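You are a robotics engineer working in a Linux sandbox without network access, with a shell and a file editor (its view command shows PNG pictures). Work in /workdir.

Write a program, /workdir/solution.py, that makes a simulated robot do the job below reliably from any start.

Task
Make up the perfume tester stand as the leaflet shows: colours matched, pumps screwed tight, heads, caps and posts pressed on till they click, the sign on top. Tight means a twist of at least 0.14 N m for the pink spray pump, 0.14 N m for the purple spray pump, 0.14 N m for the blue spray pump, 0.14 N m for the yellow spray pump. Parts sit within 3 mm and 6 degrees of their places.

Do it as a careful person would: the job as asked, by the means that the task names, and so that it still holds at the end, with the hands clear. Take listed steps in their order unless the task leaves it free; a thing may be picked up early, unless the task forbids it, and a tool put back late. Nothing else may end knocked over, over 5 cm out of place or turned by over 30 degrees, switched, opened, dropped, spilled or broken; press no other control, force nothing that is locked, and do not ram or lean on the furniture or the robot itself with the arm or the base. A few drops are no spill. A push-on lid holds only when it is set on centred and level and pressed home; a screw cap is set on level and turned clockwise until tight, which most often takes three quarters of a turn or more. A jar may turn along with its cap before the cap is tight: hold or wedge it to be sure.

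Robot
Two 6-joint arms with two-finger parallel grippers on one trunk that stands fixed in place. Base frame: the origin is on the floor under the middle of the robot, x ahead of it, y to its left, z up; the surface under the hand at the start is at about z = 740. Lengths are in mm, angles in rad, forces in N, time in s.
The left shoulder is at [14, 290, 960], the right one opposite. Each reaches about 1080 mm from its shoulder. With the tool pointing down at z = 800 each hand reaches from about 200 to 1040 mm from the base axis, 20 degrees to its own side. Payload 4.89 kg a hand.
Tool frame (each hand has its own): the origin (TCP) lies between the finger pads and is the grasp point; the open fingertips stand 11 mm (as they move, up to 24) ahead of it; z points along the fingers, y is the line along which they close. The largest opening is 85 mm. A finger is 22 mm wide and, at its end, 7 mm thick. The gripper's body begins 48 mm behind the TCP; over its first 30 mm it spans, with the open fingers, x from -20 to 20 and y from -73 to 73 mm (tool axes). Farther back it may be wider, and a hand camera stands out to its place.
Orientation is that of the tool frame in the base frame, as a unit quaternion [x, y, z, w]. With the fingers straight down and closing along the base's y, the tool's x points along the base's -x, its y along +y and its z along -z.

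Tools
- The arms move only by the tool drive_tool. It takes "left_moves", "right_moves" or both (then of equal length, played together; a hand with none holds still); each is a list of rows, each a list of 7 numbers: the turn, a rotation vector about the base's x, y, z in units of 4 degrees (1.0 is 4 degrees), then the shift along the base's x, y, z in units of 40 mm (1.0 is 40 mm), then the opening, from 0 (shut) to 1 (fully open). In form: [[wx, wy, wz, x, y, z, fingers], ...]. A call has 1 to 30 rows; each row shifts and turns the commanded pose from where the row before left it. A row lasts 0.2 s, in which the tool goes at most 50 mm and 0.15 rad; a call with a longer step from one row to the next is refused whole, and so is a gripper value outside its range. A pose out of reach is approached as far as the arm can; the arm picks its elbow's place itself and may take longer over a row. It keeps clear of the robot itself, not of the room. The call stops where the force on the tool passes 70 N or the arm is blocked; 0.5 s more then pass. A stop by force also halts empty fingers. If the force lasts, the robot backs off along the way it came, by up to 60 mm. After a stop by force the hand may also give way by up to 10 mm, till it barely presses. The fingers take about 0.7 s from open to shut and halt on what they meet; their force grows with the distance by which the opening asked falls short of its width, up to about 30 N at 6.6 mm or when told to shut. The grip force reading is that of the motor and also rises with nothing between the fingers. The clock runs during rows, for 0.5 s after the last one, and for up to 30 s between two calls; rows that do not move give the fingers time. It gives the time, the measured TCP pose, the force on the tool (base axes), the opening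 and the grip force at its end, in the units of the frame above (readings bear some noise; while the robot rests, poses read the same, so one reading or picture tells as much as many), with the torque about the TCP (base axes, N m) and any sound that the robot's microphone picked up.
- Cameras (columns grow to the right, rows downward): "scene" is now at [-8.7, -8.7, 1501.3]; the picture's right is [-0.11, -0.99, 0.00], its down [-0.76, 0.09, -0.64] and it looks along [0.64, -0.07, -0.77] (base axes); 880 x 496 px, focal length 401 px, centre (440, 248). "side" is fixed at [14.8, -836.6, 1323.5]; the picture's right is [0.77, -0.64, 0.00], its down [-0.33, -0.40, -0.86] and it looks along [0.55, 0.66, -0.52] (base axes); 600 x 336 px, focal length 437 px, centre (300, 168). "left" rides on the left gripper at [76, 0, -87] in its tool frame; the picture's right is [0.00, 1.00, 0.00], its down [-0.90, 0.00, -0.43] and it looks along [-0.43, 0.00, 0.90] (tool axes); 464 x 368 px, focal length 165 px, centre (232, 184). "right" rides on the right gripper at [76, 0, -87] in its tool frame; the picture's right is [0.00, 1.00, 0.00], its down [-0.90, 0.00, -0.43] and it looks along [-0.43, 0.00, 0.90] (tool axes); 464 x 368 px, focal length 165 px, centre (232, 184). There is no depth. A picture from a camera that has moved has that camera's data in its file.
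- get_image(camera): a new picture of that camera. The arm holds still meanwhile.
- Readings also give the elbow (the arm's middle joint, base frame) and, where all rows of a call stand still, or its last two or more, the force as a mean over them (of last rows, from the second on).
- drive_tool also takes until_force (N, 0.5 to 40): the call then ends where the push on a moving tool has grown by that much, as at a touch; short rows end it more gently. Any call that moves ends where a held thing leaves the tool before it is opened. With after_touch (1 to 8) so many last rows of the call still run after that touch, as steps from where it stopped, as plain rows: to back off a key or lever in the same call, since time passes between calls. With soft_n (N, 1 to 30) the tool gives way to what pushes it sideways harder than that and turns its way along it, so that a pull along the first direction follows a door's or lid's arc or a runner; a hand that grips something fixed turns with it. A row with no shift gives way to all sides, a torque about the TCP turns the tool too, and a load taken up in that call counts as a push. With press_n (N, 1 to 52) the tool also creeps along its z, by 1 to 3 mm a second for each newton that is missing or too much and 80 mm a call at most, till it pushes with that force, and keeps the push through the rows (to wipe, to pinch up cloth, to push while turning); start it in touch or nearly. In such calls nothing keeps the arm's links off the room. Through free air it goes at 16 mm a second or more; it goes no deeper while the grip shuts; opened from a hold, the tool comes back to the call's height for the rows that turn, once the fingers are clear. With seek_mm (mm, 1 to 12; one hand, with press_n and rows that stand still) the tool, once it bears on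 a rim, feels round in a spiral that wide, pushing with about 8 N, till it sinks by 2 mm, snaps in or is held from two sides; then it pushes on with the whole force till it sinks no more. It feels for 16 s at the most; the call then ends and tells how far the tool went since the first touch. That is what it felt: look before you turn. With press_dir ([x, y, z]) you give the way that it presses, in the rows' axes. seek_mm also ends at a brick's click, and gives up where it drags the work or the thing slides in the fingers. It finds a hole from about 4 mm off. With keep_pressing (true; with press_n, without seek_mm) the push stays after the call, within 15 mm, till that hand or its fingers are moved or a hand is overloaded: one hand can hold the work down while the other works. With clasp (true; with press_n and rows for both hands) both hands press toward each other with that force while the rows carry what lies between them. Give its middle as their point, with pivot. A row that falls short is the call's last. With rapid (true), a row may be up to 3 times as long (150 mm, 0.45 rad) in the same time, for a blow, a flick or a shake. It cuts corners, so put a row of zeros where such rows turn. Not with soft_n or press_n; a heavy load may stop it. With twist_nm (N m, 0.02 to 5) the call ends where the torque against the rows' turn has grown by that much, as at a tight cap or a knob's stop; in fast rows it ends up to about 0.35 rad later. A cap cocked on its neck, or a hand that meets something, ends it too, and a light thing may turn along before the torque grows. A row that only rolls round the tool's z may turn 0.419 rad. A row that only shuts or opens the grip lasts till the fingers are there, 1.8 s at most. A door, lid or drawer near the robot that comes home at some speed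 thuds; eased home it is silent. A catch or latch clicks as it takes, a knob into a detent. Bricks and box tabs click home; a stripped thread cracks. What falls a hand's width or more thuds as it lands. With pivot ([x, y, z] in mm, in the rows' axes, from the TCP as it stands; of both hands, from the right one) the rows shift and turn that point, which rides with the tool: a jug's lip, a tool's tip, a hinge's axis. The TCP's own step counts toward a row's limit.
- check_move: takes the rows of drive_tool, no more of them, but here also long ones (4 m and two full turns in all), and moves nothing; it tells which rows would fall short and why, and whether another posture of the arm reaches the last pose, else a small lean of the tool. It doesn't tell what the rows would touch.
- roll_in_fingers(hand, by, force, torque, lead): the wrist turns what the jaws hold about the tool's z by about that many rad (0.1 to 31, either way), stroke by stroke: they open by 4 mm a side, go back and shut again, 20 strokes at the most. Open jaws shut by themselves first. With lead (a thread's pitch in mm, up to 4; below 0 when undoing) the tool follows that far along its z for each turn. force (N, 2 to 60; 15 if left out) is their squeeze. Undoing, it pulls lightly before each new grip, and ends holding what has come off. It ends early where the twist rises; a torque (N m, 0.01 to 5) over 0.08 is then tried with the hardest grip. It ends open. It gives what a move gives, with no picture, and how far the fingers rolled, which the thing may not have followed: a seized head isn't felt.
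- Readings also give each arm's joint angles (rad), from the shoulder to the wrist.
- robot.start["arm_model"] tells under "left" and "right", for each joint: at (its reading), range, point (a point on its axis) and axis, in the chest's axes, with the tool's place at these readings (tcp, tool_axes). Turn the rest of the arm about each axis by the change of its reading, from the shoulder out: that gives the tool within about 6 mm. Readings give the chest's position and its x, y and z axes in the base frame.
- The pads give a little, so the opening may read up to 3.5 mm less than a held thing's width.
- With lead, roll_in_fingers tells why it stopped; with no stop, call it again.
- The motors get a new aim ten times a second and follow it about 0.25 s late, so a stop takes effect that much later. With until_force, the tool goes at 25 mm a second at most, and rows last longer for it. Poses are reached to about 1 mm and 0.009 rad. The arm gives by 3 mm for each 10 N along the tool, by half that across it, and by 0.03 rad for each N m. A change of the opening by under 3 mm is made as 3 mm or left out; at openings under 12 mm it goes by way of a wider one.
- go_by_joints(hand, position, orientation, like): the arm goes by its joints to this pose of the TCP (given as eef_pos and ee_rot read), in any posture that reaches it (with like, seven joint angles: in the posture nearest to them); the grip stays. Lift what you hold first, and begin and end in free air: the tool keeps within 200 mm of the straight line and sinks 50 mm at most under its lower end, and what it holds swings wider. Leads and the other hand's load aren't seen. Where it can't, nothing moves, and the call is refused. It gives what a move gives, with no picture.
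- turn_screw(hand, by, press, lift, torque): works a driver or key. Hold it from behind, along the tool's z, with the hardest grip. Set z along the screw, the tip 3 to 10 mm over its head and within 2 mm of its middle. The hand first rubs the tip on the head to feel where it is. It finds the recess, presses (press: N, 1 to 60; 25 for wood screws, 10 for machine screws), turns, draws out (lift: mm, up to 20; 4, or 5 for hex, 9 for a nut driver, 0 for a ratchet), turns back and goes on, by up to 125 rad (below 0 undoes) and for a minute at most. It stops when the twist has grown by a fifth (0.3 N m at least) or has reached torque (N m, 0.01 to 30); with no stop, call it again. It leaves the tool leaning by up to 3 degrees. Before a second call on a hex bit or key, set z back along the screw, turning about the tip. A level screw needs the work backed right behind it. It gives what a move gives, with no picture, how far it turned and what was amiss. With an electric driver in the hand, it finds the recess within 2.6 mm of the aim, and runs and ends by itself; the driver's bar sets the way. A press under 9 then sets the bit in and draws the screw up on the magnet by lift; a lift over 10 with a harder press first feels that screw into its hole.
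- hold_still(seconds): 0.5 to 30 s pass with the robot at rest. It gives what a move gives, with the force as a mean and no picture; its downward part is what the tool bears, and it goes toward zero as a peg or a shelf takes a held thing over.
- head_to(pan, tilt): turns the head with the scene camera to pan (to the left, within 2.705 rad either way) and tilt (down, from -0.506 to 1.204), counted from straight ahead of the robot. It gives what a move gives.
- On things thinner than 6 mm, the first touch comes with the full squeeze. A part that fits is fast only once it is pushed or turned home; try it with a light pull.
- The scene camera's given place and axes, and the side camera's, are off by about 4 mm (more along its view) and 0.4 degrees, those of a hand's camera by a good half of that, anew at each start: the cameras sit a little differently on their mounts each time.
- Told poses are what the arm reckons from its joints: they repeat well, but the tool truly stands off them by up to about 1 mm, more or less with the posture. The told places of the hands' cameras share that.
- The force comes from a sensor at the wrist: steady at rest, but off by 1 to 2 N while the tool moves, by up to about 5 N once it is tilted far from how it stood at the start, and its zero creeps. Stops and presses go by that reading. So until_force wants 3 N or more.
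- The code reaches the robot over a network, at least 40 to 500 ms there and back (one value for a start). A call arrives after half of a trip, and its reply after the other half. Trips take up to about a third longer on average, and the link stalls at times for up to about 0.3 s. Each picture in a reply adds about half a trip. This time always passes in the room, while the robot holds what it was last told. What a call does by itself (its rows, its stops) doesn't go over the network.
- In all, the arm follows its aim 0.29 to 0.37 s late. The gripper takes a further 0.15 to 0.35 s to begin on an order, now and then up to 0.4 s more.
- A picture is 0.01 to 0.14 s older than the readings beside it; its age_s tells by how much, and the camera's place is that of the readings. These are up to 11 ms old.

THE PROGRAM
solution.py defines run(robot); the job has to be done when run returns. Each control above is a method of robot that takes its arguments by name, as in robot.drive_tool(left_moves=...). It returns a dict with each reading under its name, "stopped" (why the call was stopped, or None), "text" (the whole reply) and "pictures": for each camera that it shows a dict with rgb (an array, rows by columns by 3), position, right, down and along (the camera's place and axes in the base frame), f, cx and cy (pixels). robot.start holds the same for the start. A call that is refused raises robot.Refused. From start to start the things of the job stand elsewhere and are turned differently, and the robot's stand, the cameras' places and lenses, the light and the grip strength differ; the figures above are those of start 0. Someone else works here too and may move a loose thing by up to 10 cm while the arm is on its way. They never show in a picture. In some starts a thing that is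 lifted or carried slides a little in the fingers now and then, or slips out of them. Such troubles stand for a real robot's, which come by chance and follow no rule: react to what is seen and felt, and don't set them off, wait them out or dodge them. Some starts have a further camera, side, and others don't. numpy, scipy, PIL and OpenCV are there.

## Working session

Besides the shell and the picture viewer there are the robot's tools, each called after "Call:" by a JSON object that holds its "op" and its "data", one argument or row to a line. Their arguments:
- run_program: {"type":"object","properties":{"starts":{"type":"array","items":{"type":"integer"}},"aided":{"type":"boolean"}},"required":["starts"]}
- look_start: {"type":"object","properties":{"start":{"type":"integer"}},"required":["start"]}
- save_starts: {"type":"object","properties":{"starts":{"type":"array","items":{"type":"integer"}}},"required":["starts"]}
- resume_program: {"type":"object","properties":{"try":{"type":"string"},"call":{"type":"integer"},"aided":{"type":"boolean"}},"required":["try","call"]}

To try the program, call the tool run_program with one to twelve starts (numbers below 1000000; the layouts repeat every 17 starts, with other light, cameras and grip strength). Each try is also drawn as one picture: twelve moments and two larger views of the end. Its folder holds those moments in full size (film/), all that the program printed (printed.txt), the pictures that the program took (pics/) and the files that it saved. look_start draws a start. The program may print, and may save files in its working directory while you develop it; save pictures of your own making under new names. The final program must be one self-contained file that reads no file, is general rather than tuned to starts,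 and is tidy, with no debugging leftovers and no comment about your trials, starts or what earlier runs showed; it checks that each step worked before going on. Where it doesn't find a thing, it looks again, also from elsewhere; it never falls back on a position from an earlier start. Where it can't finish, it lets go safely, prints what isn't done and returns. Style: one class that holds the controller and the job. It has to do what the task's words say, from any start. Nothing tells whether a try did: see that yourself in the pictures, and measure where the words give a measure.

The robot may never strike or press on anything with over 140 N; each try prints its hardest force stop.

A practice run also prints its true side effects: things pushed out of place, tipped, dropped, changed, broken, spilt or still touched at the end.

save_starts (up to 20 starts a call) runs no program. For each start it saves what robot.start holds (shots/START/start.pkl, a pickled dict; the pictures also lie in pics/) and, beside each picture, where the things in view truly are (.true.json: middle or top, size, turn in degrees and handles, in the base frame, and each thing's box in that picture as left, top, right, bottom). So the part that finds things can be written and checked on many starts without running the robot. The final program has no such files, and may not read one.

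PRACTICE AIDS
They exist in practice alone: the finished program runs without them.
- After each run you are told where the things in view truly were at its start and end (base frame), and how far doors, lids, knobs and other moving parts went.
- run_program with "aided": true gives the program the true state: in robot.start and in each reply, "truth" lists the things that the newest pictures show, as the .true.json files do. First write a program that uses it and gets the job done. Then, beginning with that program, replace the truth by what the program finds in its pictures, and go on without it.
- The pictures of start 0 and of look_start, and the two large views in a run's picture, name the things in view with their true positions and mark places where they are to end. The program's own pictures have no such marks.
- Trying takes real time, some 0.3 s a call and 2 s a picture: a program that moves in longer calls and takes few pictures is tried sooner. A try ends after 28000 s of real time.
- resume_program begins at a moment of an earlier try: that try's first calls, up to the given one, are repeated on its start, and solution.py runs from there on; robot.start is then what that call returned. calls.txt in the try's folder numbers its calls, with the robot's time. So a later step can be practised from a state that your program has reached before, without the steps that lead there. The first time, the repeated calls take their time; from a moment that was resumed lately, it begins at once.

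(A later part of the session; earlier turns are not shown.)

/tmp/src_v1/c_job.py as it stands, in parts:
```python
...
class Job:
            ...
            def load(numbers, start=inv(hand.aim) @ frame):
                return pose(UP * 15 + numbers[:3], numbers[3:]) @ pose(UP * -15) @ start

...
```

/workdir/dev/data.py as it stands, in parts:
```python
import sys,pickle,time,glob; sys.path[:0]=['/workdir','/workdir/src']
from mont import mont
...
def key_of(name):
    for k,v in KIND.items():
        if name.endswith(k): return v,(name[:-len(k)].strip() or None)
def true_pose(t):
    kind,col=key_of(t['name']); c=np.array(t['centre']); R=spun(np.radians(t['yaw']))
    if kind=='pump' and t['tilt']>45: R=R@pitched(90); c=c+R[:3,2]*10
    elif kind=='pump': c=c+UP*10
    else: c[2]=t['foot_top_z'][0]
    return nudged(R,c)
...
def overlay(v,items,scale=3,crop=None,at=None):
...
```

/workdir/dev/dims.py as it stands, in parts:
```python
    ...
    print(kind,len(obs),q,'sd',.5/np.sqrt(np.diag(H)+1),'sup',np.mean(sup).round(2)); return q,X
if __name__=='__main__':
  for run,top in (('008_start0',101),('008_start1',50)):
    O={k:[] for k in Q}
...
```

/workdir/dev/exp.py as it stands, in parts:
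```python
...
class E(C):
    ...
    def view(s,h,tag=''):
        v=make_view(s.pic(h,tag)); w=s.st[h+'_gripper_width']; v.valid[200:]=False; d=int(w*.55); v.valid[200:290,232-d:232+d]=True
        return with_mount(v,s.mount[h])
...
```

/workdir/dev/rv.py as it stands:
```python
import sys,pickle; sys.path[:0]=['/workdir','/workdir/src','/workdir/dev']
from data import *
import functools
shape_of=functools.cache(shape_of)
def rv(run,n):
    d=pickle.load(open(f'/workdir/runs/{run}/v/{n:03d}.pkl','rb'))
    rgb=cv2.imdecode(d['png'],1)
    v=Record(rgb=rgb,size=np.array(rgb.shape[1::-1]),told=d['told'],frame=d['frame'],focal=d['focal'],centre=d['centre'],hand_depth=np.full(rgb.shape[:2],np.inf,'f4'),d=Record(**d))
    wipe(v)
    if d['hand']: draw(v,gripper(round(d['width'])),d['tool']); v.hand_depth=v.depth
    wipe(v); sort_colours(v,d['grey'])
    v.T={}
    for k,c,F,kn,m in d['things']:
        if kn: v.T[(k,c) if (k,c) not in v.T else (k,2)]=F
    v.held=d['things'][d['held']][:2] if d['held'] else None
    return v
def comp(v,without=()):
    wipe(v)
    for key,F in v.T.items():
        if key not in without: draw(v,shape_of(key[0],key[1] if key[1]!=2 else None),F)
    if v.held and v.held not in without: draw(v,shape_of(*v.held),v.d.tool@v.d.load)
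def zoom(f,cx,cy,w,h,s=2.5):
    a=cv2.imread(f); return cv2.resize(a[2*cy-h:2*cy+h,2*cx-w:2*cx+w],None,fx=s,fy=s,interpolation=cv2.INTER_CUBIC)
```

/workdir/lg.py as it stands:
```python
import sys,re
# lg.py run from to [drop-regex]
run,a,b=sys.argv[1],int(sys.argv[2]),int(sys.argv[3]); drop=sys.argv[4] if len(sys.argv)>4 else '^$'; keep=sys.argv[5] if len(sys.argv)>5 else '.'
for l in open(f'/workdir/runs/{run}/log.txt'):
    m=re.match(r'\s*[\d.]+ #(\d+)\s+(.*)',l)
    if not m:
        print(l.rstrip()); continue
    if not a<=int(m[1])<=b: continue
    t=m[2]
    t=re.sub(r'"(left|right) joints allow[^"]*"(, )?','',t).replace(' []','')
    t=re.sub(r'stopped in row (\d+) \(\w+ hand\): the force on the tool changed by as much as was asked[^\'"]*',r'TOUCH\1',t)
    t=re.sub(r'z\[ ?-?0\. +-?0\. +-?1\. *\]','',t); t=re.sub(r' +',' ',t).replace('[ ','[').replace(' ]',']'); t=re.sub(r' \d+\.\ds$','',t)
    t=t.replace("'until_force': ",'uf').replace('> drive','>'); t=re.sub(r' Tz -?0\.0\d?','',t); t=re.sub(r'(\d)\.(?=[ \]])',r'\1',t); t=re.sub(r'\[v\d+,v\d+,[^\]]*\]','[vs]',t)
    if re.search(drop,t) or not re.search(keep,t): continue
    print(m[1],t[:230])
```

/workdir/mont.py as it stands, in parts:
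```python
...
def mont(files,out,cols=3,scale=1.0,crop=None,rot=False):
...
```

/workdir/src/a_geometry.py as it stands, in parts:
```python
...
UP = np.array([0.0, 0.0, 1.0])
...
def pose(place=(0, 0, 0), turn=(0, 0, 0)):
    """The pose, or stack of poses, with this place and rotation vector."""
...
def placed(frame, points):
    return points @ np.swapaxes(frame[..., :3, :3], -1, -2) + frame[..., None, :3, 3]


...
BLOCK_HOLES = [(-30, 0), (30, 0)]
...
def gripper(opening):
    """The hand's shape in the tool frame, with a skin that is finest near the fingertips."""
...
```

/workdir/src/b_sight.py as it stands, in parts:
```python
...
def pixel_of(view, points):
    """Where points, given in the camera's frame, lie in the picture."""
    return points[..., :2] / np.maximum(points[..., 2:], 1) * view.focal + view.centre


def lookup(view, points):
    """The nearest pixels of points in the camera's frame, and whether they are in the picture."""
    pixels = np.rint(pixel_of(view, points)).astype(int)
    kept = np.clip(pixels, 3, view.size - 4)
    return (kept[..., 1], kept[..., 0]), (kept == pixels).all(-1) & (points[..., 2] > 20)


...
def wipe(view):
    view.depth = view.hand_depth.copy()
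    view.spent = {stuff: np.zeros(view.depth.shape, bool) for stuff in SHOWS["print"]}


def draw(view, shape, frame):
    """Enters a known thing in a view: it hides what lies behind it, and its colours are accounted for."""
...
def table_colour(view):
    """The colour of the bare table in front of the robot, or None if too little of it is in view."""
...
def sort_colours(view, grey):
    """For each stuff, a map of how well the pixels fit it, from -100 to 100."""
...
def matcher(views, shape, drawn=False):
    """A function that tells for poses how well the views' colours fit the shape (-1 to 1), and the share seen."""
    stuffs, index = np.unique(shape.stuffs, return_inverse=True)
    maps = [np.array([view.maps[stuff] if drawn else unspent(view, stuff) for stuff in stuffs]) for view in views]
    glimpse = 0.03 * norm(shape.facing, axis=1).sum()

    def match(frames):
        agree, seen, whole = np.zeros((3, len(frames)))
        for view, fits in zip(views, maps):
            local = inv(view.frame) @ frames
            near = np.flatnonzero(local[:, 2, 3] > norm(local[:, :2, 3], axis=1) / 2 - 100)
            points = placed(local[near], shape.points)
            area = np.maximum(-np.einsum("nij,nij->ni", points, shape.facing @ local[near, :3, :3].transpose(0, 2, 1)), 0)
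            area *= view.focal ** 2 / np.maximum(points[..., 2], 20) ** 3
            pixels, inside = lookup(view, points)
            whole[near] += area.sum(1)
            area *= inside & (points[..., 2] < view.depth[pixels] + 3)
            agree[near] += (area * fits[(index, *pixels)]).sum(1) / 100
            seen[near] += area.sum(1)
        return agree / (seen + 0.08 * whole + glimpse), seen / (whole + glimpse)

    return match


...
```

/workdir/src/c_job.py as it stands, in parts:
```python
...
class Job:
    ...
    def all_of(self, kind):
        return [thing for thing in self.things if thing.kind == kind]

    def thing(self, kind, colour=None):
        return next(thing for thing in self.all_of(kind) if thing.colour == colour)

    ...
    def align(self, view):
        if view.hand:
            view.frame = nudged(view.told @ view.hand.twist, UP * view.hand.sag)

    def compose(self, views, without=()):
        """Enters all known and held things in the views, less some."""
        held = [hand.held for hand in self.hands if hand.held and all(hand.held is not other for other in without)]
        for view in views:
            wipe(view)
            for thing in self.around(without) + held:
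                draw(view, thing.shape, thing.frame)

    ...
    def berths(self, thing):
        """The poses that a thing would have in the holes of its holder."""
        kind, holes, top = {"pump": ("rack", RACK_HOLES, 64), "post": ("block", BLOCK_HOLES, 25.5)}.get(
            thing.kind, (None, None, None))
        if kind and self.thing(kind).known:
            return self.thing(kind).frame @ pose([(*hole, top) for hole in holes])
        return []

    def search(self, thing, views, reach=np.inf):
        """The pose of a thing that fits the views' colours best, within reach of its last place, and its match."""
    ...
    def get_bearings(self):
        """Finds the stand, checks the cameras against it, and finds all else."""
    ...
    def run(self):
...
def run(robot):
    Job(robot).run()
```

```bash
cd /workdir; for s in 1 2 3 4 5 6 7 8 9 10 11 12; do echo -n "$s: "; tail -1 runs/010_start$s/log.txt; done; python lg.py 010_start5 100 140 '^look|^plan|^search' | cut -c1-200 | tail -42
```

```text
1: 1527.9 #631 END real 2216 cpu 73
2: 1512.1 #566 END real 1641 cpu 190
3: 1754.9 #719 END real 2432 cpu 79
4: 1119.4 #412 END real 1455 cpu 92
5:  389.1 #180 END real 547 cpu 34
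6: 1682.5 #635 END real 2135 cpu 102
7: 1845.3 #781 END real 2508 cpu 103
8:  440.5 #195 END real 574 cpu 34
9: 1015.3 #364 END real 1402 cpu 63
10: 1271.9 #418 END real 1676 cpu 71
11: 1046.8 #353 END real 1419 cpu 97
12: 1326.3 #484 END real 1782 cpu 103
115 confirm blue bottle v42 sup 0.68 col 0.36 d[0.01 0 -0.05] r[0.08 -0 -0]
115 measure the stand [v42] [2,2,1.50,0,0,0.01] -> 0.99 d[0.08 -0.1 0.01] r[-0 -0 -0] [582.42 10.1 739.81]y-63.8
115 sight_seat blue bottle [0 0 0]
116 > l 2 {uf4} [575.9, -32.1, 863.1] F [0.2, 0.6, -0.7] w 34.4 42.1 ['stops so far: 1, the hardest at 102 N']
117 > l 6 {uf10} [576.3, -32.8, 844.5] F [0.1, 0.2, 0.1] w 34.4 41.8 ['stops so far: 1, the hardest at 102 N']
118 > l 25 {uf10} [576.6, -32.8, 819.4] F [-0.1, 1.0, 1.5] w 34.4 41.3 ['stops so far: 1, the hardest at 102 N', "TOUCH25's line, as far along as the tool got"]
118 lower left [576.36 -31.9 747.81]y-63.8 -> -0.05
118 release left
119 > l 2 [576.6, -32.8, 819.4] F [-0.2, 0.9, 0.7] w 43.7 0.0 ['stops so far: 1, the hardest at 102 N']
120 > l 4 [576.4, -32.8, 864.5] F [0.0, 1.0, -0.1] w 43.7 0.0 ['stops so far: 1, the hardest at 102 N']
121 > l 2 [576.4, -32.8, 864.5] F [-0.4, 0.8, -0.3] w 49.6 0.0 ['stops so far: 1, the hardest at 102 N']
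122 measure the stand [v43] [2,2,1.50,0,0,0.01] -> 0.93 d[-0 0.11 0.11] r[-0 -0 -0.04] [582.42 10.21 739.92]y-63.8
122 sight_seat blue bottle [0 0 0]
122 confirm blue bottle v43 sup 0.93 col 0.72 d[-0.36 -0.58 0.72] r[0 -0 0.34]
122 inspect blue bottle h 0.72
122 mount yellow bottle plan(left cost=0.5 w=36 lean=-0 at=[559.34 537.56 811.63]y-5.7)
122 fetch yellow bottle plan(left cost=0.5 w=36 lean=-0 at=[559.34 537.56 811.63]y-5.7)
123 > l 17 [559.8, 537.7, 910.4] F [0.2, 0.2, 0.0] w 85.2 0.0 ['stops so far: 1, the hardest at 102 N']
124 confirm yellow bottle v44 sup 0.90 col 0.64 d[1.12 1.03 -0] r[0 0 0.9]
124 sight yellow bottle left -> True
125 > l 2 [559.8, 537.5, 910.4] F [0.4, 0.1, 0.1] w 48.4 0.1 ['stops so far: 1, the hardest at 102 N']
126 > l 3 {uf5} [560.8, 538.4, 900.3] F [-0.2, 0.6, 0.2] w 48.4 0.0 ['stops so far: 1, the hardest at 102 N']
127 > l 13 {uf5} [561.0, 538.2, 841.2] F [0.1, 0.4, -0.1] w 48.4 0.1 ['stops so far: 1, the hardest at 102 N']
128 confirm yellow bottle v45 sup 0.93 col 0.69 d[-0.23 -0.06 -0] r[0 -0 -0.17]
128 sight yellow bottle left -> True
129 > l 3 {uf5} [560.8, 538.1, 835.1] F [0.0, 0.5, 0.2] w 48.4 0.1 ['stops so far: 1, the hardest at 102 N']
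130 > l 5 {uf5} [560.0, 539.0, 816.0] F [0.2, 0.5, 0.5] w 48.4 0.0 ['stops so far: 1, the hardest at 102 N']
131 > l 4 {uf5} [560.1, 538.9, 811.1] F [-0.2, 0.8, 0.6] w 48.4 0.0 ['stops so far: 1, the hardest at 102 N']
132 > l 2 [560.0, 538.8, 811.2] F [-0.1, 0.7, 1.1] w 34.4 41.9 ['stops so far: 1, the hardest at 102 N']
133 confirm yellow bottle v46 sup 0.66 col 0.47 d[-0.54 0.68 -0] r[0.12 -0.09 -0.06]
134 > l 3 [560.0, 538.8, 840.9] F [-0.2, 0.1, -1.0] w 34.4 41.7 ['stops so far: 1, the hardest at 102 N']
134 insert left [607.22 -94.6 747.92]y-63.8
135 > l 21 [606.3, -95.6, 876.8] F [0.3, 0.2, -0.1] w 34.4 41.6 ['stops so far: 1, the hardest at 102 N']
136 confirm yellow bottle v47 sup 0.71 col 0.42 d[0.04 -0.06 -0.2] r[0.17 0.22 -0.05]
136 measure the stand [v47] [2,2,1.50,0,0,0.01] -> 0.94 d[0.04 -0.14 -0.19] r[-0 -0 0.01] [582.46 10.07 739.73]y-63.8
136 sight_seat yellow bottle [0 0 0]
137 > l 2 [606.7, -95.6, 867.2] F [0.2, 0.8, -0.3] w 34.4 42.1 ['stops so far: 1, the hardest at 102 N']
138 confirm yellow bottle v48 sup 0.69 col 0.38 d[0.04 -0.02 -0.07] r[0.11 0.02 -0.04]
138 measure the stand [v48] [2,2,1.50,0,0,0.01] -> 0.97 d[-0.28 0.08 0.18] r[-0 -0 0] [582.18 10.15 739.91]y-63.8
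138 sight_seat yellow bottle [0 0 0]
139 > l 2 {uf4} [606.2, -95.5, 862.7] F [0.3, 0.3, -0.5] w 34.4 41.9 ['stops so far: 1, the hardest at 102 N']
140 > l 6 {uf10} [606.6, -95.6, 844.9] F [0.6, 0.4, -0.3] w 34.4 41.5 ['stops so far: 1, the hardest at 102 N']
```

```bash
cd /workdir; sed -i "s/^    t=t.replace(\"'until_force': \"/    t=re.sub(r\"'stops so far[^']*'(, )?\",'',t).replace(' []','').replace(\"'s line, as far along as the tool got\",'')\n    t=t.replace(\"'until_force': \"/" lg.py; python lg.py 010_start5 47 100 '^look|^plan|^search|^measure|^sight|^confirm|uf' | cut -c1-200 | tail -32;  python lg.py 010_start5 146 185 '^look|^plan|^search|^measure|^sight|^confirm|uf' | cut -c1-260 | head -24
```

```text
62 recover 
62 lose pink bottle
62 release left
63 > l 2 [700.5, 308.2, 940.0] F [0.4, 0.0, -0.4] w 38.8 0.0
64 > l 4 [695.6, 304.8, 982.0] F [0.6, 0.3, -0.7] w 39.1 0.1
64 locate pink bottle
65 > l 15 [768.7, 376.5, 958.1] F [0.4, 0.4, 0.0] w 85.2 0.0
67 > l 15 [642.1, 377.0, 958.4] F [0.4, 0.0, -0.7] w 85.2 0.1
69 > l 15 [641.8, 249.7, 958.0] F [0.2, 0.7, 0.3] w 85.2 0.1
71 > l 15 [768.7, 249.2, 958.2] F [0.0, 0.2, -0.3] w 85.2 0.1
72 on_seat pink bottle [vs] -> False
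73 > l 27 [857.7, 395.6, 878.8] F [0.4, 0.1, -0.2] w 85.2 0.0
75 > l 15 [858.0, 268.9, 878.5] F [0.3, 1.3, 0.9] w 85.2 0.0
76 examine pink bottle -> None d[0.95 -1.73 0] r[0 -0 2.84] [904.85 306.27 758.2]z[0.88 0.47 0]y28.2
76 mount purple bottle plan(left cost=0.0 w=36 lean=-0 at=[580.13 252.94 811.63]y-53.5)
76 fetch purple bottle plan(left cost=0.0 w=36 lean=-0 at=[580.13 252.94 811.63]y-53.5)
77 > l 16 [581.7, 251.9, 909.6] F [0.2, 0.2, 0.8] w 85.2 0.0
79 > l 2 [581.8, 252.0, 909.6] F [0.0, 0.2, 0.5] w 48.4 0.1
86 > l 2 [580.9, 252.5, 811.3] F [0.0, 0.3, 0.9] w 34.4 39.8
88 > l 3 [580.6, 252.7, 841.1] F [0.0, 0.5, -0.5] w 34.4 40.7
88 insert left [545.48 30.93 748]y-63.8
89 > l 10 [544.9, 29.1, 877.4] F [-0.2, 0.6, -0.4] w 34.4 40.0
91 > l 2 [546.0, 30.2, 867.2] F [0.5, -0.1, -0.5] w 34.4 40.4
95 lower left [545.65 31.1 748.2]y-63.8 -> -0.09
95 release left
96 > l 2 [546.0, 29.6, 819.6] F [0.2, 0.5, 0.4] w 43.7 0.1
97 > l 5 [545.9, 29.9, 860.8] F [0.2, 0.5, -0.3] w 43.7 0.1
98 > l 2 [545.9, 29.8, 860.8] F [0.3, 0.7, -0.6] w 49.6 0.1
99 inspect purple bottle h 0.39
99 mount blue bottle plan(left cost=0.2 w=36 lean=-0 at=[496.74 403.74 811.63]y-67.7)
99 fetch blue bottle plan(left cost=0.2 w=36 lean=-0 at=[496.74 403.74 811.63]y-67.7)
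100 > l 12 [496.6, 403.5, 909.1] F [0.7, 0.1, -0.2] w 85.2 0.1
146 > l 16 [952.9, 332.3, 865.4] F [-0.5, 0.4, 0.0] w 85.2 0.1
148 > l 2 [953.0, 332.4, 865.6] F [-0.2, 0.6, -0.2] w 48.4 0.0
155 > l 2 [952.9, 331.6, 767.4] F [0.6, 0.6, 0.0] w 34.4 42.0
157 > l 3 [952.8, 331.7, 796.9] F [0.1, 0.3, -1.3] w 34.4 41.8
157 set_down left
158 > l 26 [535.0, 317.1, 817.9] F [-0.5, 0.4, -1.0] w 34.7 41.4
162 release left
163 > l 2 [535.3, 316.3, 769.7] F [0.5, 0.5, 0.6] w 45.0 0.2
164 > l 5 [533.4, 316.2, 814.0] F [0.0, 0.6, 0.3] w 45.0 0.0
164 mount pink bottle plan(right cost=8.7 w=36 lean=-45 at=[524.3 314.75 768.54]z[0.7 0.07 -0.71]y-174.1)
164 fetch pink bottle plan(right cost=8.7 w=36 lean=-45 at=[524.3 314.75 768.54]z[0.7 0.07 -0.71]y-174.1)
164 park left
165 > l 14 [329.7, 600.1, 1079.2] F [0.5, 0.4, 0.5] w 45.0 0.1
166 > r 30 [448.5, 277.5, 860.0] F [-2.9, 0.4, 1.6] w 85.2 0.0
167 > r 3 [448.7, 279.5, 860.8] F [-3.0, 0.6, 1.8] w 85.2 0.0 ['right hand out of reach, approached as far as the arm can: row 1 (row 1: the arm would meet the other arm; short by 28.0 mm and 0.105 rad)', ]
167 !! fetch RuntimeError('the arm fell short')
167 !! mount RuntimeError('the arm fell short')
167 recover 
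167 release right
168 > r 5 [448.8, 279.5, 860.8] F [-2.9, 0.7, 1.9] Tz -0.1 w 85.2 0.0 ['right hand out of reach, approached as far as the arm can: row 1 (row 1: the arm would meet the other arm; short by 11.0 mm and 0.0 rad)', ]
168 mount pink bottle plan(right cost=9.7 w=36 lean=-45 at=[524.3 314.75 768.54]z[0.7 0.07 -0.71]y-174.1)
168 fetch pink bottle plan(right cost=9.7 w=36 lean=-45 at=[524.3 314.75 768.54]z[0.7 0.07 -0.71]y-174.1)
169 > r 5 [448.7, 279.5, 860.8] F [-2.9, 0.6, 2.0] Tz -0.1 w 85.2 0.1 ['right hand out of reach, approached as far as the arm can: row 2 (row 2: the arm would meet the other arm; short by 25.0 mm and 0.052 rad)', ]
169 !! fetch RuntimeError('the arm fell short')
```

View /workdir/runs/010_start5/film.png

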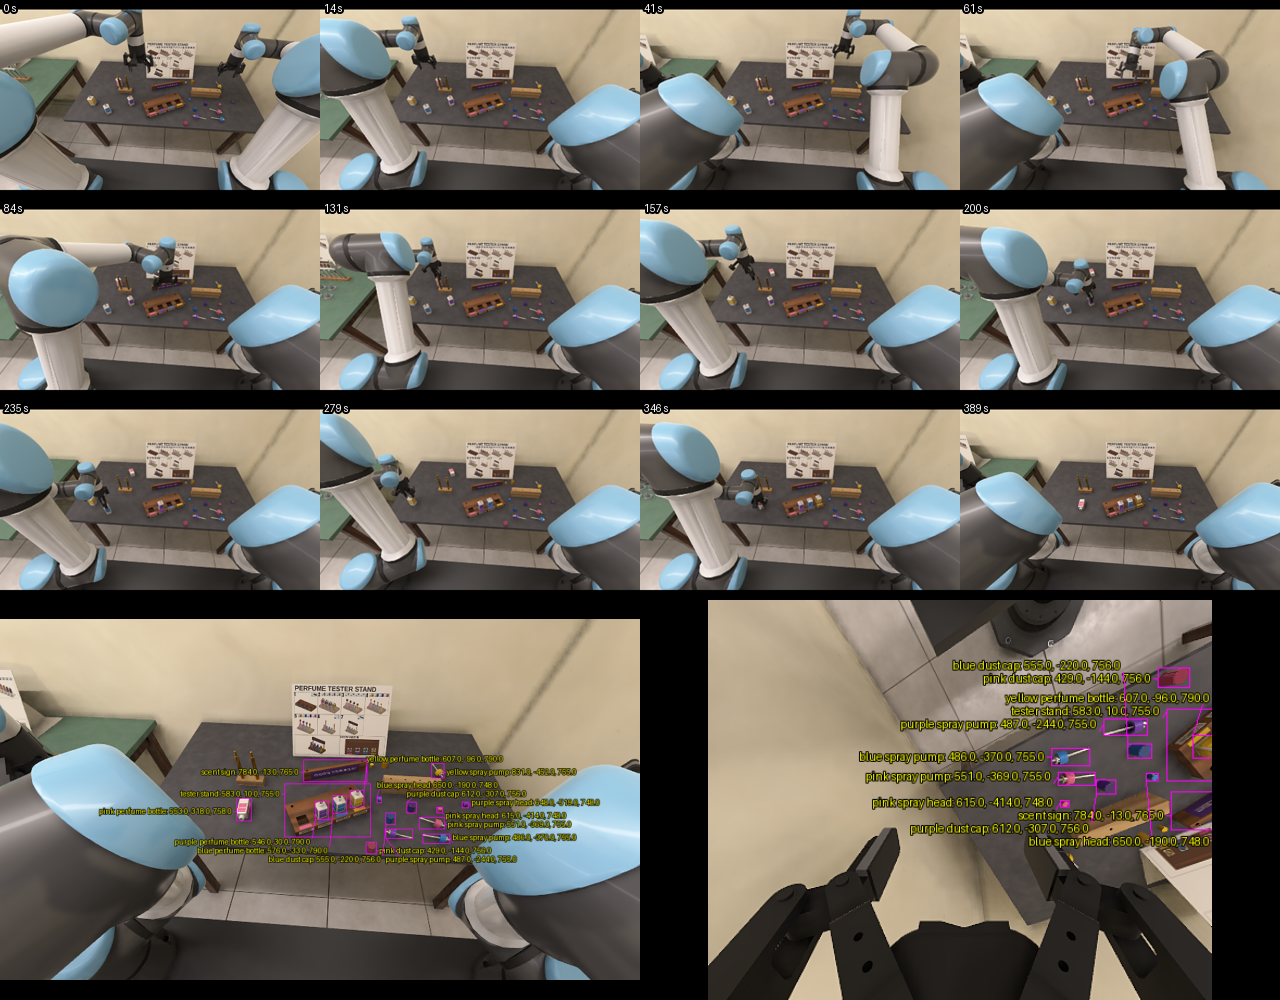

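```bash
cd /workdir; python lg.py 010_start5 47 62 '^look|^plan|^search' | cut -c1-330; python - <<'EOF'
import sys; sys.path[:0]=['/workdir/dev']
from rv import *
for n in (22,23,24):
    v=rv('010_start5',n); print(n,[ (t['name'],t['centre'],t.get('tilt')) for t in v.d.truth if 'pink perf' in t['name']])
mont([f'/workdir/runs/010_start5/v/{n:03d}.jpg' for n in (22,23,24)],'/workdir/view/a.png',3,0.5)
EOF
```

```text
48 > l 15 [575.3, 28.8, 950.0] F [0.3, 0.3, 0.5] w 85.2 0.1
49 calibrate left -> [vs] d[-0.07 0.72 -0.91] r[-0.14 -0.07 -0.31] sag 0.66 [582.48 10.13 740]y-63.8
49 measure the rack [vs] [4,4,0,0,0,0.05] -> 0.67 d[-1.23 -0.83 0] r[0 -0 -0.26] [708.98 -314.75 740]y89.6
49 measure the block [vs] [4,4,0,0,0,0.05] -> 0.83 d[-0.62 -2.59 0] r[-0 -0 -1.15] [709.55 330.68 740]y89.9
49 measure the sign [vs] [4,4,0,0,0,0.05] -> 0.57 d[-1.22 2.61 0] r[-0 -0 0.16] [783.14 -13.01 740]y108.4
49 mount pink bottle plan(left cost=0.0 w=36 lean=-0 at=[776.14 396.73 811.63]y-35.2)
49 fetch pink bottle plan(left cost=0.0 w=36 lean=-0 at=[776.14 396.73 811.63]y-35.2)
50 > l 22 [776.5, 398.3, 910.2] F [0.2, 0.3, 0.9] w 85.2 0.1
51 confirm pink bottle v23 sup 0.93 col 0.63 d[-0.46 -1.26 0] r[0 0 -7.72]
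51 sight pink bottle left -> True
52 > l 2 [776.5, 398.2, 910.4] F [0.7, 0.3, 0.6] w 48.4 0.1
53 > l 3 {uf5} [776.4, 396.0, 900.4] F [-0.1, 0.3, 0.6] w 48.4 0.0
54 > l 13 {uf5} [776.6, 396.6, 839.8] F [0.5, 0.0, 0.4] w 48.4 0.2
55 confirm pink bottle v24 sup 0.92 col 0.65 d[-0.42 0.09 -0] r[-0 0 -0.1]
55 sight pink bottle left -> True
56 > l 2 {uf5} [775.6, 396.2, 835.8] F [0.1, -0.6, 0.6] w 48.4 0.1
57 > l 5 {uf5} [775.9, 395.3, 815.5] F [0.2, 0.2, 0.0] w 48.4 0.2
58 > l 4 {uf5} [775.0, 395.4, 810.6] F [-0.2, 0.3, 0.1] w 48.4 0.0
59 > l 2 [775.0, 395.5, 810.8] F [0.0, 0.5, 0.2] w 34.4 41.8
60 confirm pink bottle v25 sup 0.64 col 0.45 d[-1 -0.62 -0] r[-0.14 -0.28 0.07]
61 > l 3 [775.0, 395.4, 840.9] F [0.3, 0.4, -1.0] w 34.4 41.8
61 insert left [514.55 93.72 748]y-63.8
62 > l 14 [700.0, 308.1, 939.8] F [7.1, 4.2, 6.7] Tz 0.11 w 29.4 42.4 ['stopped in row 8 (left hand): the force on the tool passed its limit at 102 N (the readings are from after the stop); the commanded pose is now the measured one'
62 !! insert RuntimeError('stopped in row 8 (left hand): the force on the tool passed its limit at 102 N (the readings are from after the stop); the commanded pose is now the measured one')
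62 !! mount RuntimeError('stopped in row 8 (left hand): the force on the tool passed its limit at 102 N (the readings are from after the stop); the commanded pose is now the measured one')
62 recover 
62 lose pink bottle
62 release left
22 [('pink perfume bottle', [775.0, 395.0, 782.0], 0)]
23 [('pink perfume bottle', [775.0, 395.0, 782.0], 0)]
24 [('pink perfume bottle', [775.0, 395.0, 782.0], 0)]
```

View /workdir/view/a.png

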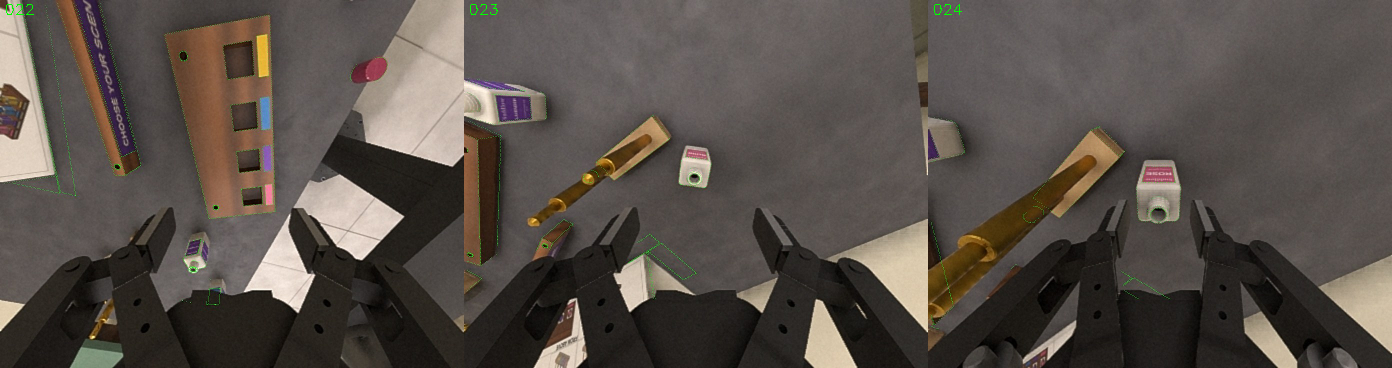

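```bash
cd /workdir; python lg.py 010_start5 47 62 '^$' 'search' | cut -c1-200 | grep -v "pump\|cap\|head"; for s in 1 2 3 4 5 6 7 8 9 10 11 12; do echo -n "$s: "; python lg.py 010_start$s 52 9999 '^$' '^search' | awk '{print $3"_"$4}' | sort | uniq -c | awk '{printf "%s:%s ",$2,$1}'; echo; done
```

```text
49 search the rack [vs] inf -> [[710.21 -313.93 740]y89.9,0.74]
49 search the block [vs] inf -> [[710.17 333.26 740]y91.1,0.51]
49 search the sign [vs] inf -> [[784.36 -15.63 740]y108.2,0.54]
49 search the post [vs] inf -> [[845.86 -171.2 747]z[-0.37 0.93 0]y111.7,0.39]
49 search the post [vs] inf -> [[850.44 -225.91 747]z[-0.17 0.99 0]y99.9,0.22]
49 search pink bottle [vs] inf -> [[776.14 396.73 740]y-125.2,0.31]
49 search purple bottle [vs] inf -> [[580.13 252.94 740]y-143.5,0.49]
49 search blue bottle [vs] inf -> [[496.74 403.74 740]y-157.7,0.21]
49 search yellow bottle [vs] inf -> [[559.34 537.56 740]y-95.7,0.47]
1: 
2: blue_pump:7 pink_pump:7 purple_pump:6 yellow_pump:6 
3: 
4: yellow_pump:6 
5: pink_bottle:1 yellow_head:2 
6: yellow_head:20 
7: the_post:3 yellow_head:11 
8: pink_bottle:6 
9: yellow_pump:3 
10: 
11: pink_pump:7 
12: pink_head:6 
```

```bash
cd /workdir; for s in 1 2 3 4 5 6 7 8 9 10 11 12; do echo -n "$s: "; python lg.py 010_start$s 0 52 '^$' '^search the post|^measure the block' | sed 's/.*-> //; s/d\[.*r\[[^]]*\]//' | tr '\n' ' '; echo; done; cat > /tmp/a.py <<'EOF'
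import sys; sys.path[:0]=['/workdir/dev']
from rv import *
ims=[]
for n in range(1,13):
    v=rv('010_start5',n); w=rv('010_start5',23); B=w.T[('block',None)]
    P=[B@pose((*h,25.5)) for h in BLOCK_HOLES]
    c=pixel_of(v,placed(inv(v.frame),(B[:3,3]+UP*80)[None]))[0]
    if (c>0).all() and (c<v.size).all():
        a=overlay(v,[],2,300,c); m=np.uint8(v.maps['yellow']+100); m=cv2.getRectSubPix(cv2.resize(m,None,fx=2,fy=2),(300,300),tuple(c*2))
        ims+=[a,cv2.cvtColor(m,8)]; print(n,matcher([v],shape_of('post',None))(np.array(P)))
mont(ims[:10],'/workdir/view/a.png',4)
EOF
python /tmp/a.py
```

```text
1: 0.83  [710.26 380.04 740]y-90.2 [[711.05 350.45 765.5]y-84.1,0.16] [[715.38 414.28 765.5]y-87.9,0.23] 
2: 0.70  [758.34 278.92 740]y-89.8 [[758.77 250.83 765.5]y-98.6,0.14] [[758.53 310.55 765.5]y-82.2,0.11] [[756.19 308.34 765.5]y-93.6,0.16] 
3: 0.83  [759.42 230 740]y-90.0 [[759.43 198.91 765.5]y-94.0,0.18] [[759.88 259.28 765.5]y-85.5,0.12] [[762.42 257.44 765.5]y-82.5,0.80] 
4: 0.59  [659.62 280.93 740]y-89.8 [[658.29 310.99 765.5]y-78.3,0.34] [[509.96 -277.79 747]z[0.28 0.96 0]y73.8,0.24] 
5: 0.83  [709.55 330.68 740]y89.9 [[845.86 -171.2 747]z[-0.37 0.93 0]y111.7,0.39] [[850.44 -225.91 747]z[-0.17 0.99 0]y99.9,0.22] 
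6: 0.60  [759.63 181.92 740]y90.1 [[908.98 -316.78 747]z[0.94 0.35 0]y20.4,0.22] [[758.02 150.25 765.5]y96.5,0.22] 
7: 0.59  [661.17 281.5 740]y-89.9 [[674.06 -516.89 747]z[-0.13 0.99 0]y97.3,0.18] [[659.85 251.58 765.5]y-90.4,0.13] 
8: 0.79  [759.63 379.53 740]y90.0 [[761.27 410.57 765.5]y85.6,0.36] [[760.76 348.94 765.5]y91.0,0.13] 
9: 0.64  [609.14 230.38 740]y-90.3 [[609.07 259.57 765.5]y-90.7,0.33] [[653.76 -417.64 747]z[-0.4 -0.91 0]y-113.9,0.25] 
10: 0.64  [660.18 230.82 740]y90.5 [[659.62 200.17 765.5]y95.8,0.19] [[801.58 -379.93 747]z[0.52 0.85 0]y58.7,0.17] 
11: 0.57  [760.06 229.42 740]y89.7 [[761.14 199.65 765.5]y84.0,0.17] [[761.27 259.75 765.5]y83.9,0.11] [[767.52 260.72 765.5]y88.3,0.29] 
12: 0.70  [660.12 182.03 740]y89.8 [[660.02 151.49 765.5]y94.5,0.22] [[659.61 211.48 765.5]y96.2,0.14] 
1 (array([0.24, 0.25]), array([0.69, 0.67]))
2 (array([0.31, 0.24]), array([0.71, 0.66]))
3 (array([0.32, 0.32]), array([0.65, 0.61]))
4 (array([0.32, 0.44]), array([0.79, 0.78]))
5 (array([ 0.  , -0.01]), array([0.  , 0.16]))
```

View /workdir/view/a.png

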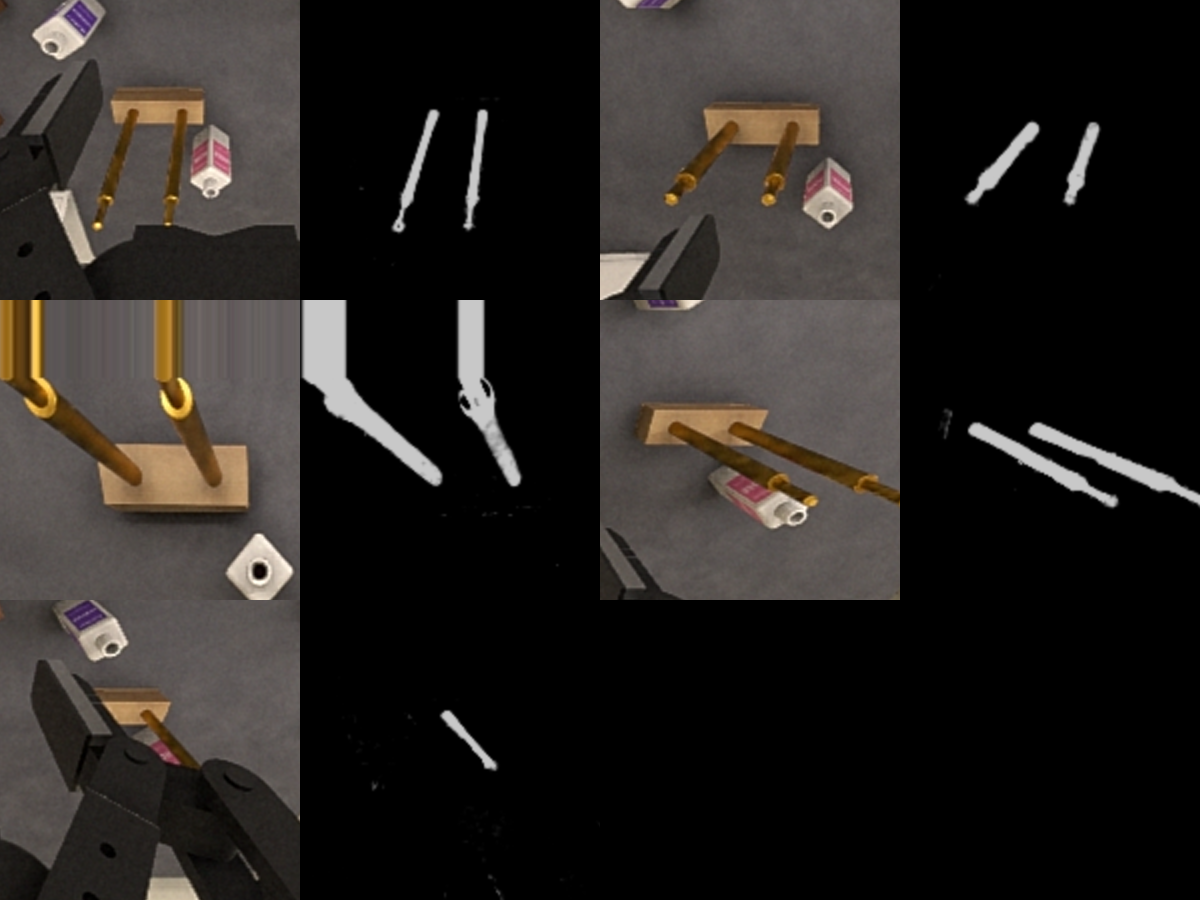

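```bash
cd /workdir; cat > dev/replay.py <<'EOF'
import sys,pickle,re,time,glob,os; sys.path[:0]=['/workdir','/workdir/src','/workdir/dev']
from data import *
from c_job import *
import c_job
def raw(run,n): return pickle.load(open(f'/workdir/runs/{run}/v/{n:03d}.pkl','rb'))
def mk(job,d):
    rgb=cv2.imdecode(d['png'],1); hand=next((h for h in job.hands if h.name==d['hand']),None)
    v=Record(rgb=rgb,size=np.array(rgb.shape[1::-1]),told=d['told'],frame=d['told'],focal=d['focal'],centre=d['centre'],hand_depth=np.full(rgb.shape[:2],np.inf,'f4'),hand=hand,tool=d['tool'],d=Record(**d))
    wipe(v)
    if hand:
        job.align(v); draw(v,gripper(round(d['width'])),d['tool']); v.hand_depth=v.depth
    g=table_colour(v); G=job.greys.setdefault(d['hand'] or 'scene',[])
    if g is not None: G.append(g)
    sort_colours(v,np.median(G,0) if G else np.full(3,90.))
    return v
def newjob(run):
    s=int(run.split('start')[1]); f=f'/workdir/shots/{s}/start.pkl'
    return Job(Record(start=pickle.load(open(f if os.path.exists(f) else '/workdir/shots/0/start.pkl','rb')),Refused=KeyError))
def groups(run):
    G=[[]]
    for l in open(f'/workdir/runs/{run}/log.txt'):
        m=re.search(r'look (\d+)',l)
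        if m: G[-1].append(int(m[1]))
        elif re.search('search the (leaflet|stand)| calibrate ',l) and G[-1]:
            G.append([])
            if len(G)==5: break
    return G[:4]
def bearings(run,stop=False):
    job=newjob(run); G=groups(run); job.views=[]
    def nxt(*a):
        V=[mk(job,raw(run,n)) for n in G.pop(0)]; job.views+=V; return V
    job.park=lambda h:None; job.look=lambda h=None:nxt()[0]; job.survey=nxt; job.sweep=nxt
    if stop: job.spot_missing=lambda views,*a:setattr(job,'used',views)
    job.get_bearings(); return job
def truth_of(views):
    T={}
    for v in views:
        for t in v.d.truth or []:
            if key_of(t['name']): T.setdefault(key_of(t['name']),true_pose(t))
    return T
def report(job):
    T=truth_of(job.views); bad=[]; E=[]
    for t in job.things:
        if t.frame is None or not t.known: bad.append(t.name+' none'); continue
        if t.kind=='post':
            if abs(t.frame[2,3]-765.5)>2: bad.append(f'post {t.frame[:3,3].round()}')
        F=T.get((t.kind,t.colour))
        if F is None: continue
        e=norm(F[:3,3]-t.frame[:3,3]); a=np.degrees(np.arccos(np.clip(F[:3,2]@t.frame[:3,2],-1,1))); E.append(e)
        if t.kind=='bottle': a=abs((np.degrees(np.arctan2(*(F[:3,:3].T@t.frame[:3,0])[1::-1]))+45)%90-45)
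        if e>5 or a>10: bad.append(f'{t.name} {e:.0f}mm {a:.0f}d')
    return f'med {np.median(E):.1f} n={len(E)}',bad
RUNS=['008_start0']+[f'010_start{s}' for s in range(1,13)]
def one(run):
    t=time.process_time(); job=bearings(run); return run,*report(job),f'{time.process_time()-t:.0f}s'
if __name__=='__main__':
    import multiprocessing as mp
    with mp.Pool(2) as p:
        for r in p.imap(one,sys.argv[1:] or RUNS): print(*r,flush=True)
EOF
export OMP_NUM_THREADS=1 OPENBLAS_NUM_THREADS=1; python dev/replay.py
```

```text
008_start0 med 1.6 n=17 [] 14s
010_start1 med 1.3 n=16 [] 13s
010_start2 med 1.9 n=16 ['the post none', 'pink pump 15mm 91d', 'blue pump 12mm 91d'] 14s
010_start3 med 1.1 n=18 ['the post none'] 13s
010_start4 med 1.1 n=16 ['post [ 510. -278.  747.]'] 14s
010_start5 med 1.3 n=16 ['post [ 846. -171.  747.]', 'post [ 850. -226.  747.]', 'blue bottle 4mm 12d', 'yellow head none'] 14s
010_start6 med 1.3 n=16 ['post [ 909. -317.  747.]'] 13s
010_start7 med 1.1 n=16 ['post [ 674. -517.  747.]', 'yellow head none'] 14s
010_start8 med 1.3 n=17 [] 14s
010_start9 med 1.7 n=17 ['post [ 654. -418.  747.]', 'yellow pump 6mm 1d'] 14s
010_start10 med 1.1 n=17 ['post [ 802. -380.  747.]'] 14s
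010_start11 med 2.5 n=16 ['the post none', 'purple cap 5mm 0d'] 14s
010_start12 med 1.0 n=16 [] 14s
```

```bash
cd /workdir; export OMP_NUM_THREADS=1 OPENBLAS_NUM_THREADS=1; cat > /tmp/a.py <<'EOF'
import sys; sys.path[:0]=['/workdir/dev']
from replay import *
job=bearings('010_start5'); V=job.views[1:]
post=job.all_of('post')[0]; B=job.berths(post)
for p in job.all_of('post'): p.known=False
job.compose(V)
for i,v in enumerate(V):
    s,sh=matcher([v],post.shape)(B)
    if sh.max()>0.02 or abs(s).max()>0.02: print(i+1,s,sh)
print(matcher(V,post.shape)(B))
print([ (t.name,t.frame[:3,3].round()) for t in job.things[:5]])
ims=[]
for n in (1,2,3,4):
    v=V[n-1]; c=pixel_of(v,placed(inv(v.frame),(B[0,:3,3]+UP*60)[None]))[0]
    ims.append(overlay(v,[(post.shape,b) for b in B]+[(job.thing('block').shape,job.thing('block').frame)],3,400,c))
mont(ims,'/workdir/view/a.png',4)
EOF
python /tmp/a.py
```

```text
1 [0.25 0.26] [0.63 0.63]
2 [0.37 0.33] [0.67 0.62]
3 [0.49 0.4 ] [0.59 0.58]
4 [0.5  0.45] [0.75 0.76]
5 [0.   0.06] [0.   0.09]
11 [0.02 0.  ] [0.07 0.  ]
13 [0.33 0.14] [0.25 0.08]
14 [0.46 0.29] [0.3  0.09]
15 [0.04 0.03] [0.23 0.1 ]
16 [ 0.28 -0.01] [0.09 0.02]
19 [0.4  0.26] [0.44 0.24]
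21 [0.11 0.12] [0.07 0.07]
(array([0.08, 0.02]), array([0.01, 0.  ]))
[('the leaflet', array([902., -23., 740.])), ('the stand', array([582.,  10., 740.])), ('the rack', array([ 709., -315.,  740.])), ('the block', array([710., 331., 740.])), ('the sign', array([783., -13., 740.]))]
```

View /workdir/view/a.png

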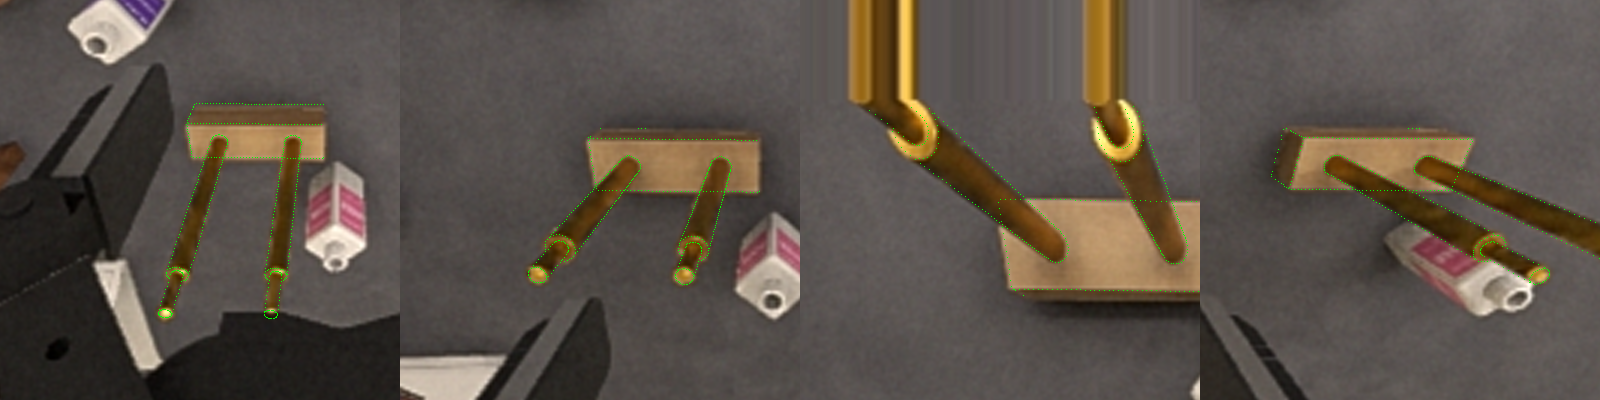

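```bash
cd /workdir; export OMP_NUM_THREADS=1 OPENBLAS_NUM_THREADS=1; python - <<'EOF'
b=open('src/b_sight.py').read()
old=b[b.index("            area = np.maximum(-np.einsum"):b.index("            pixels, inside = lookup(view, points)\n            whole")]
new='''            facing = shape.facing @ local[near, :3, :3].transpose(0, 2, 1)
            area = np.maximum(-np.einsum("nij,nij->ni", points, facing), 0)
            area *= view.focal ** 2 / np.maximum(np.einsum("nij,nij->ni", points, points), 90 ** 2) ** 1.5
'''
b=b.replace(old,new).replace("glimpse = 0.03 *","glimpse = 0.02 *")
open('src/b_sight.py','w').write(b)
EOF
python dev/replay.py; cat > /tmp/a.py <<'EOF'
import sys; sys.path[:0]=['/workdir/dev']
from replay import *
def show(job,t,F,n=4,scale=4,crop=300):
    V=job.views[1:]; job.compose(V,[t]); sc=[]
    for v in V:
        p=placed(inv(v.frame),F[None,:3,3]); px,ins=lookup(v,p); sc.append(ins[0]*(p[0,2]<v.depth[px][0]+25)/norm(p))
    ims=[]
    for i in np.argsort(sc)[::-1][:n]:
        v=V[i]; c=pixel_of(v,placed(inv(v.frame),F[None,:3,3]))[0]
        ims.append(overlay(v,[(t.shape,t.frame)] if t.known else [],scale,crop,c))
    return ims
if __name__=='__main__':
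    ims=[]
    for a in sys.argv[1:]:
        s,*names=a.split(','); job=bearings('010_start'+s); T=truth_of(job.views)
        for nm in names:
            c,k=nm.split('_'); t=job.thing(k,c); ims+=show(job,t,T[k,c])
            print(s,nm,'true',matcher(job.views[1:],t.shape)(T[k,c][None]), 'found',t.known and matcher(job.views[1:],t.shape)(t.frame[None]))
    mont(ims,'/workdir/view/a.png',4)
EOF
cp /tmp/a.py dev/show.py
```

```text
008_start0 med 1.6 n=17 [] 15s
010_start1 med 1.0 n=16 [] 15s
010_start2 med 1.9 n=16 ['pink pump 14mm 87d', 'blue pump 13mm 91d'] 14s
010_start3 med 1.3 n=18 [] 14s
010_start4 med 1.0 n=16 [] 15s
010_start5 med 1.1 n=16 [] 15s
010_start6 med 1.2 n=16 [] 14s
010_start7 med 1.2 n=16 [] 16s
010_start8 med 1.6 n=17 [] 15s
010_start9 med 1.6 n=17 [] 15s
010_start10 med 1.3 n=17 [] 15s
010_start11 med 1.9 n=16 ['pink cap 5mm 0d'] 14s
010_start12 med 0.9 n=16 [] 14s
```

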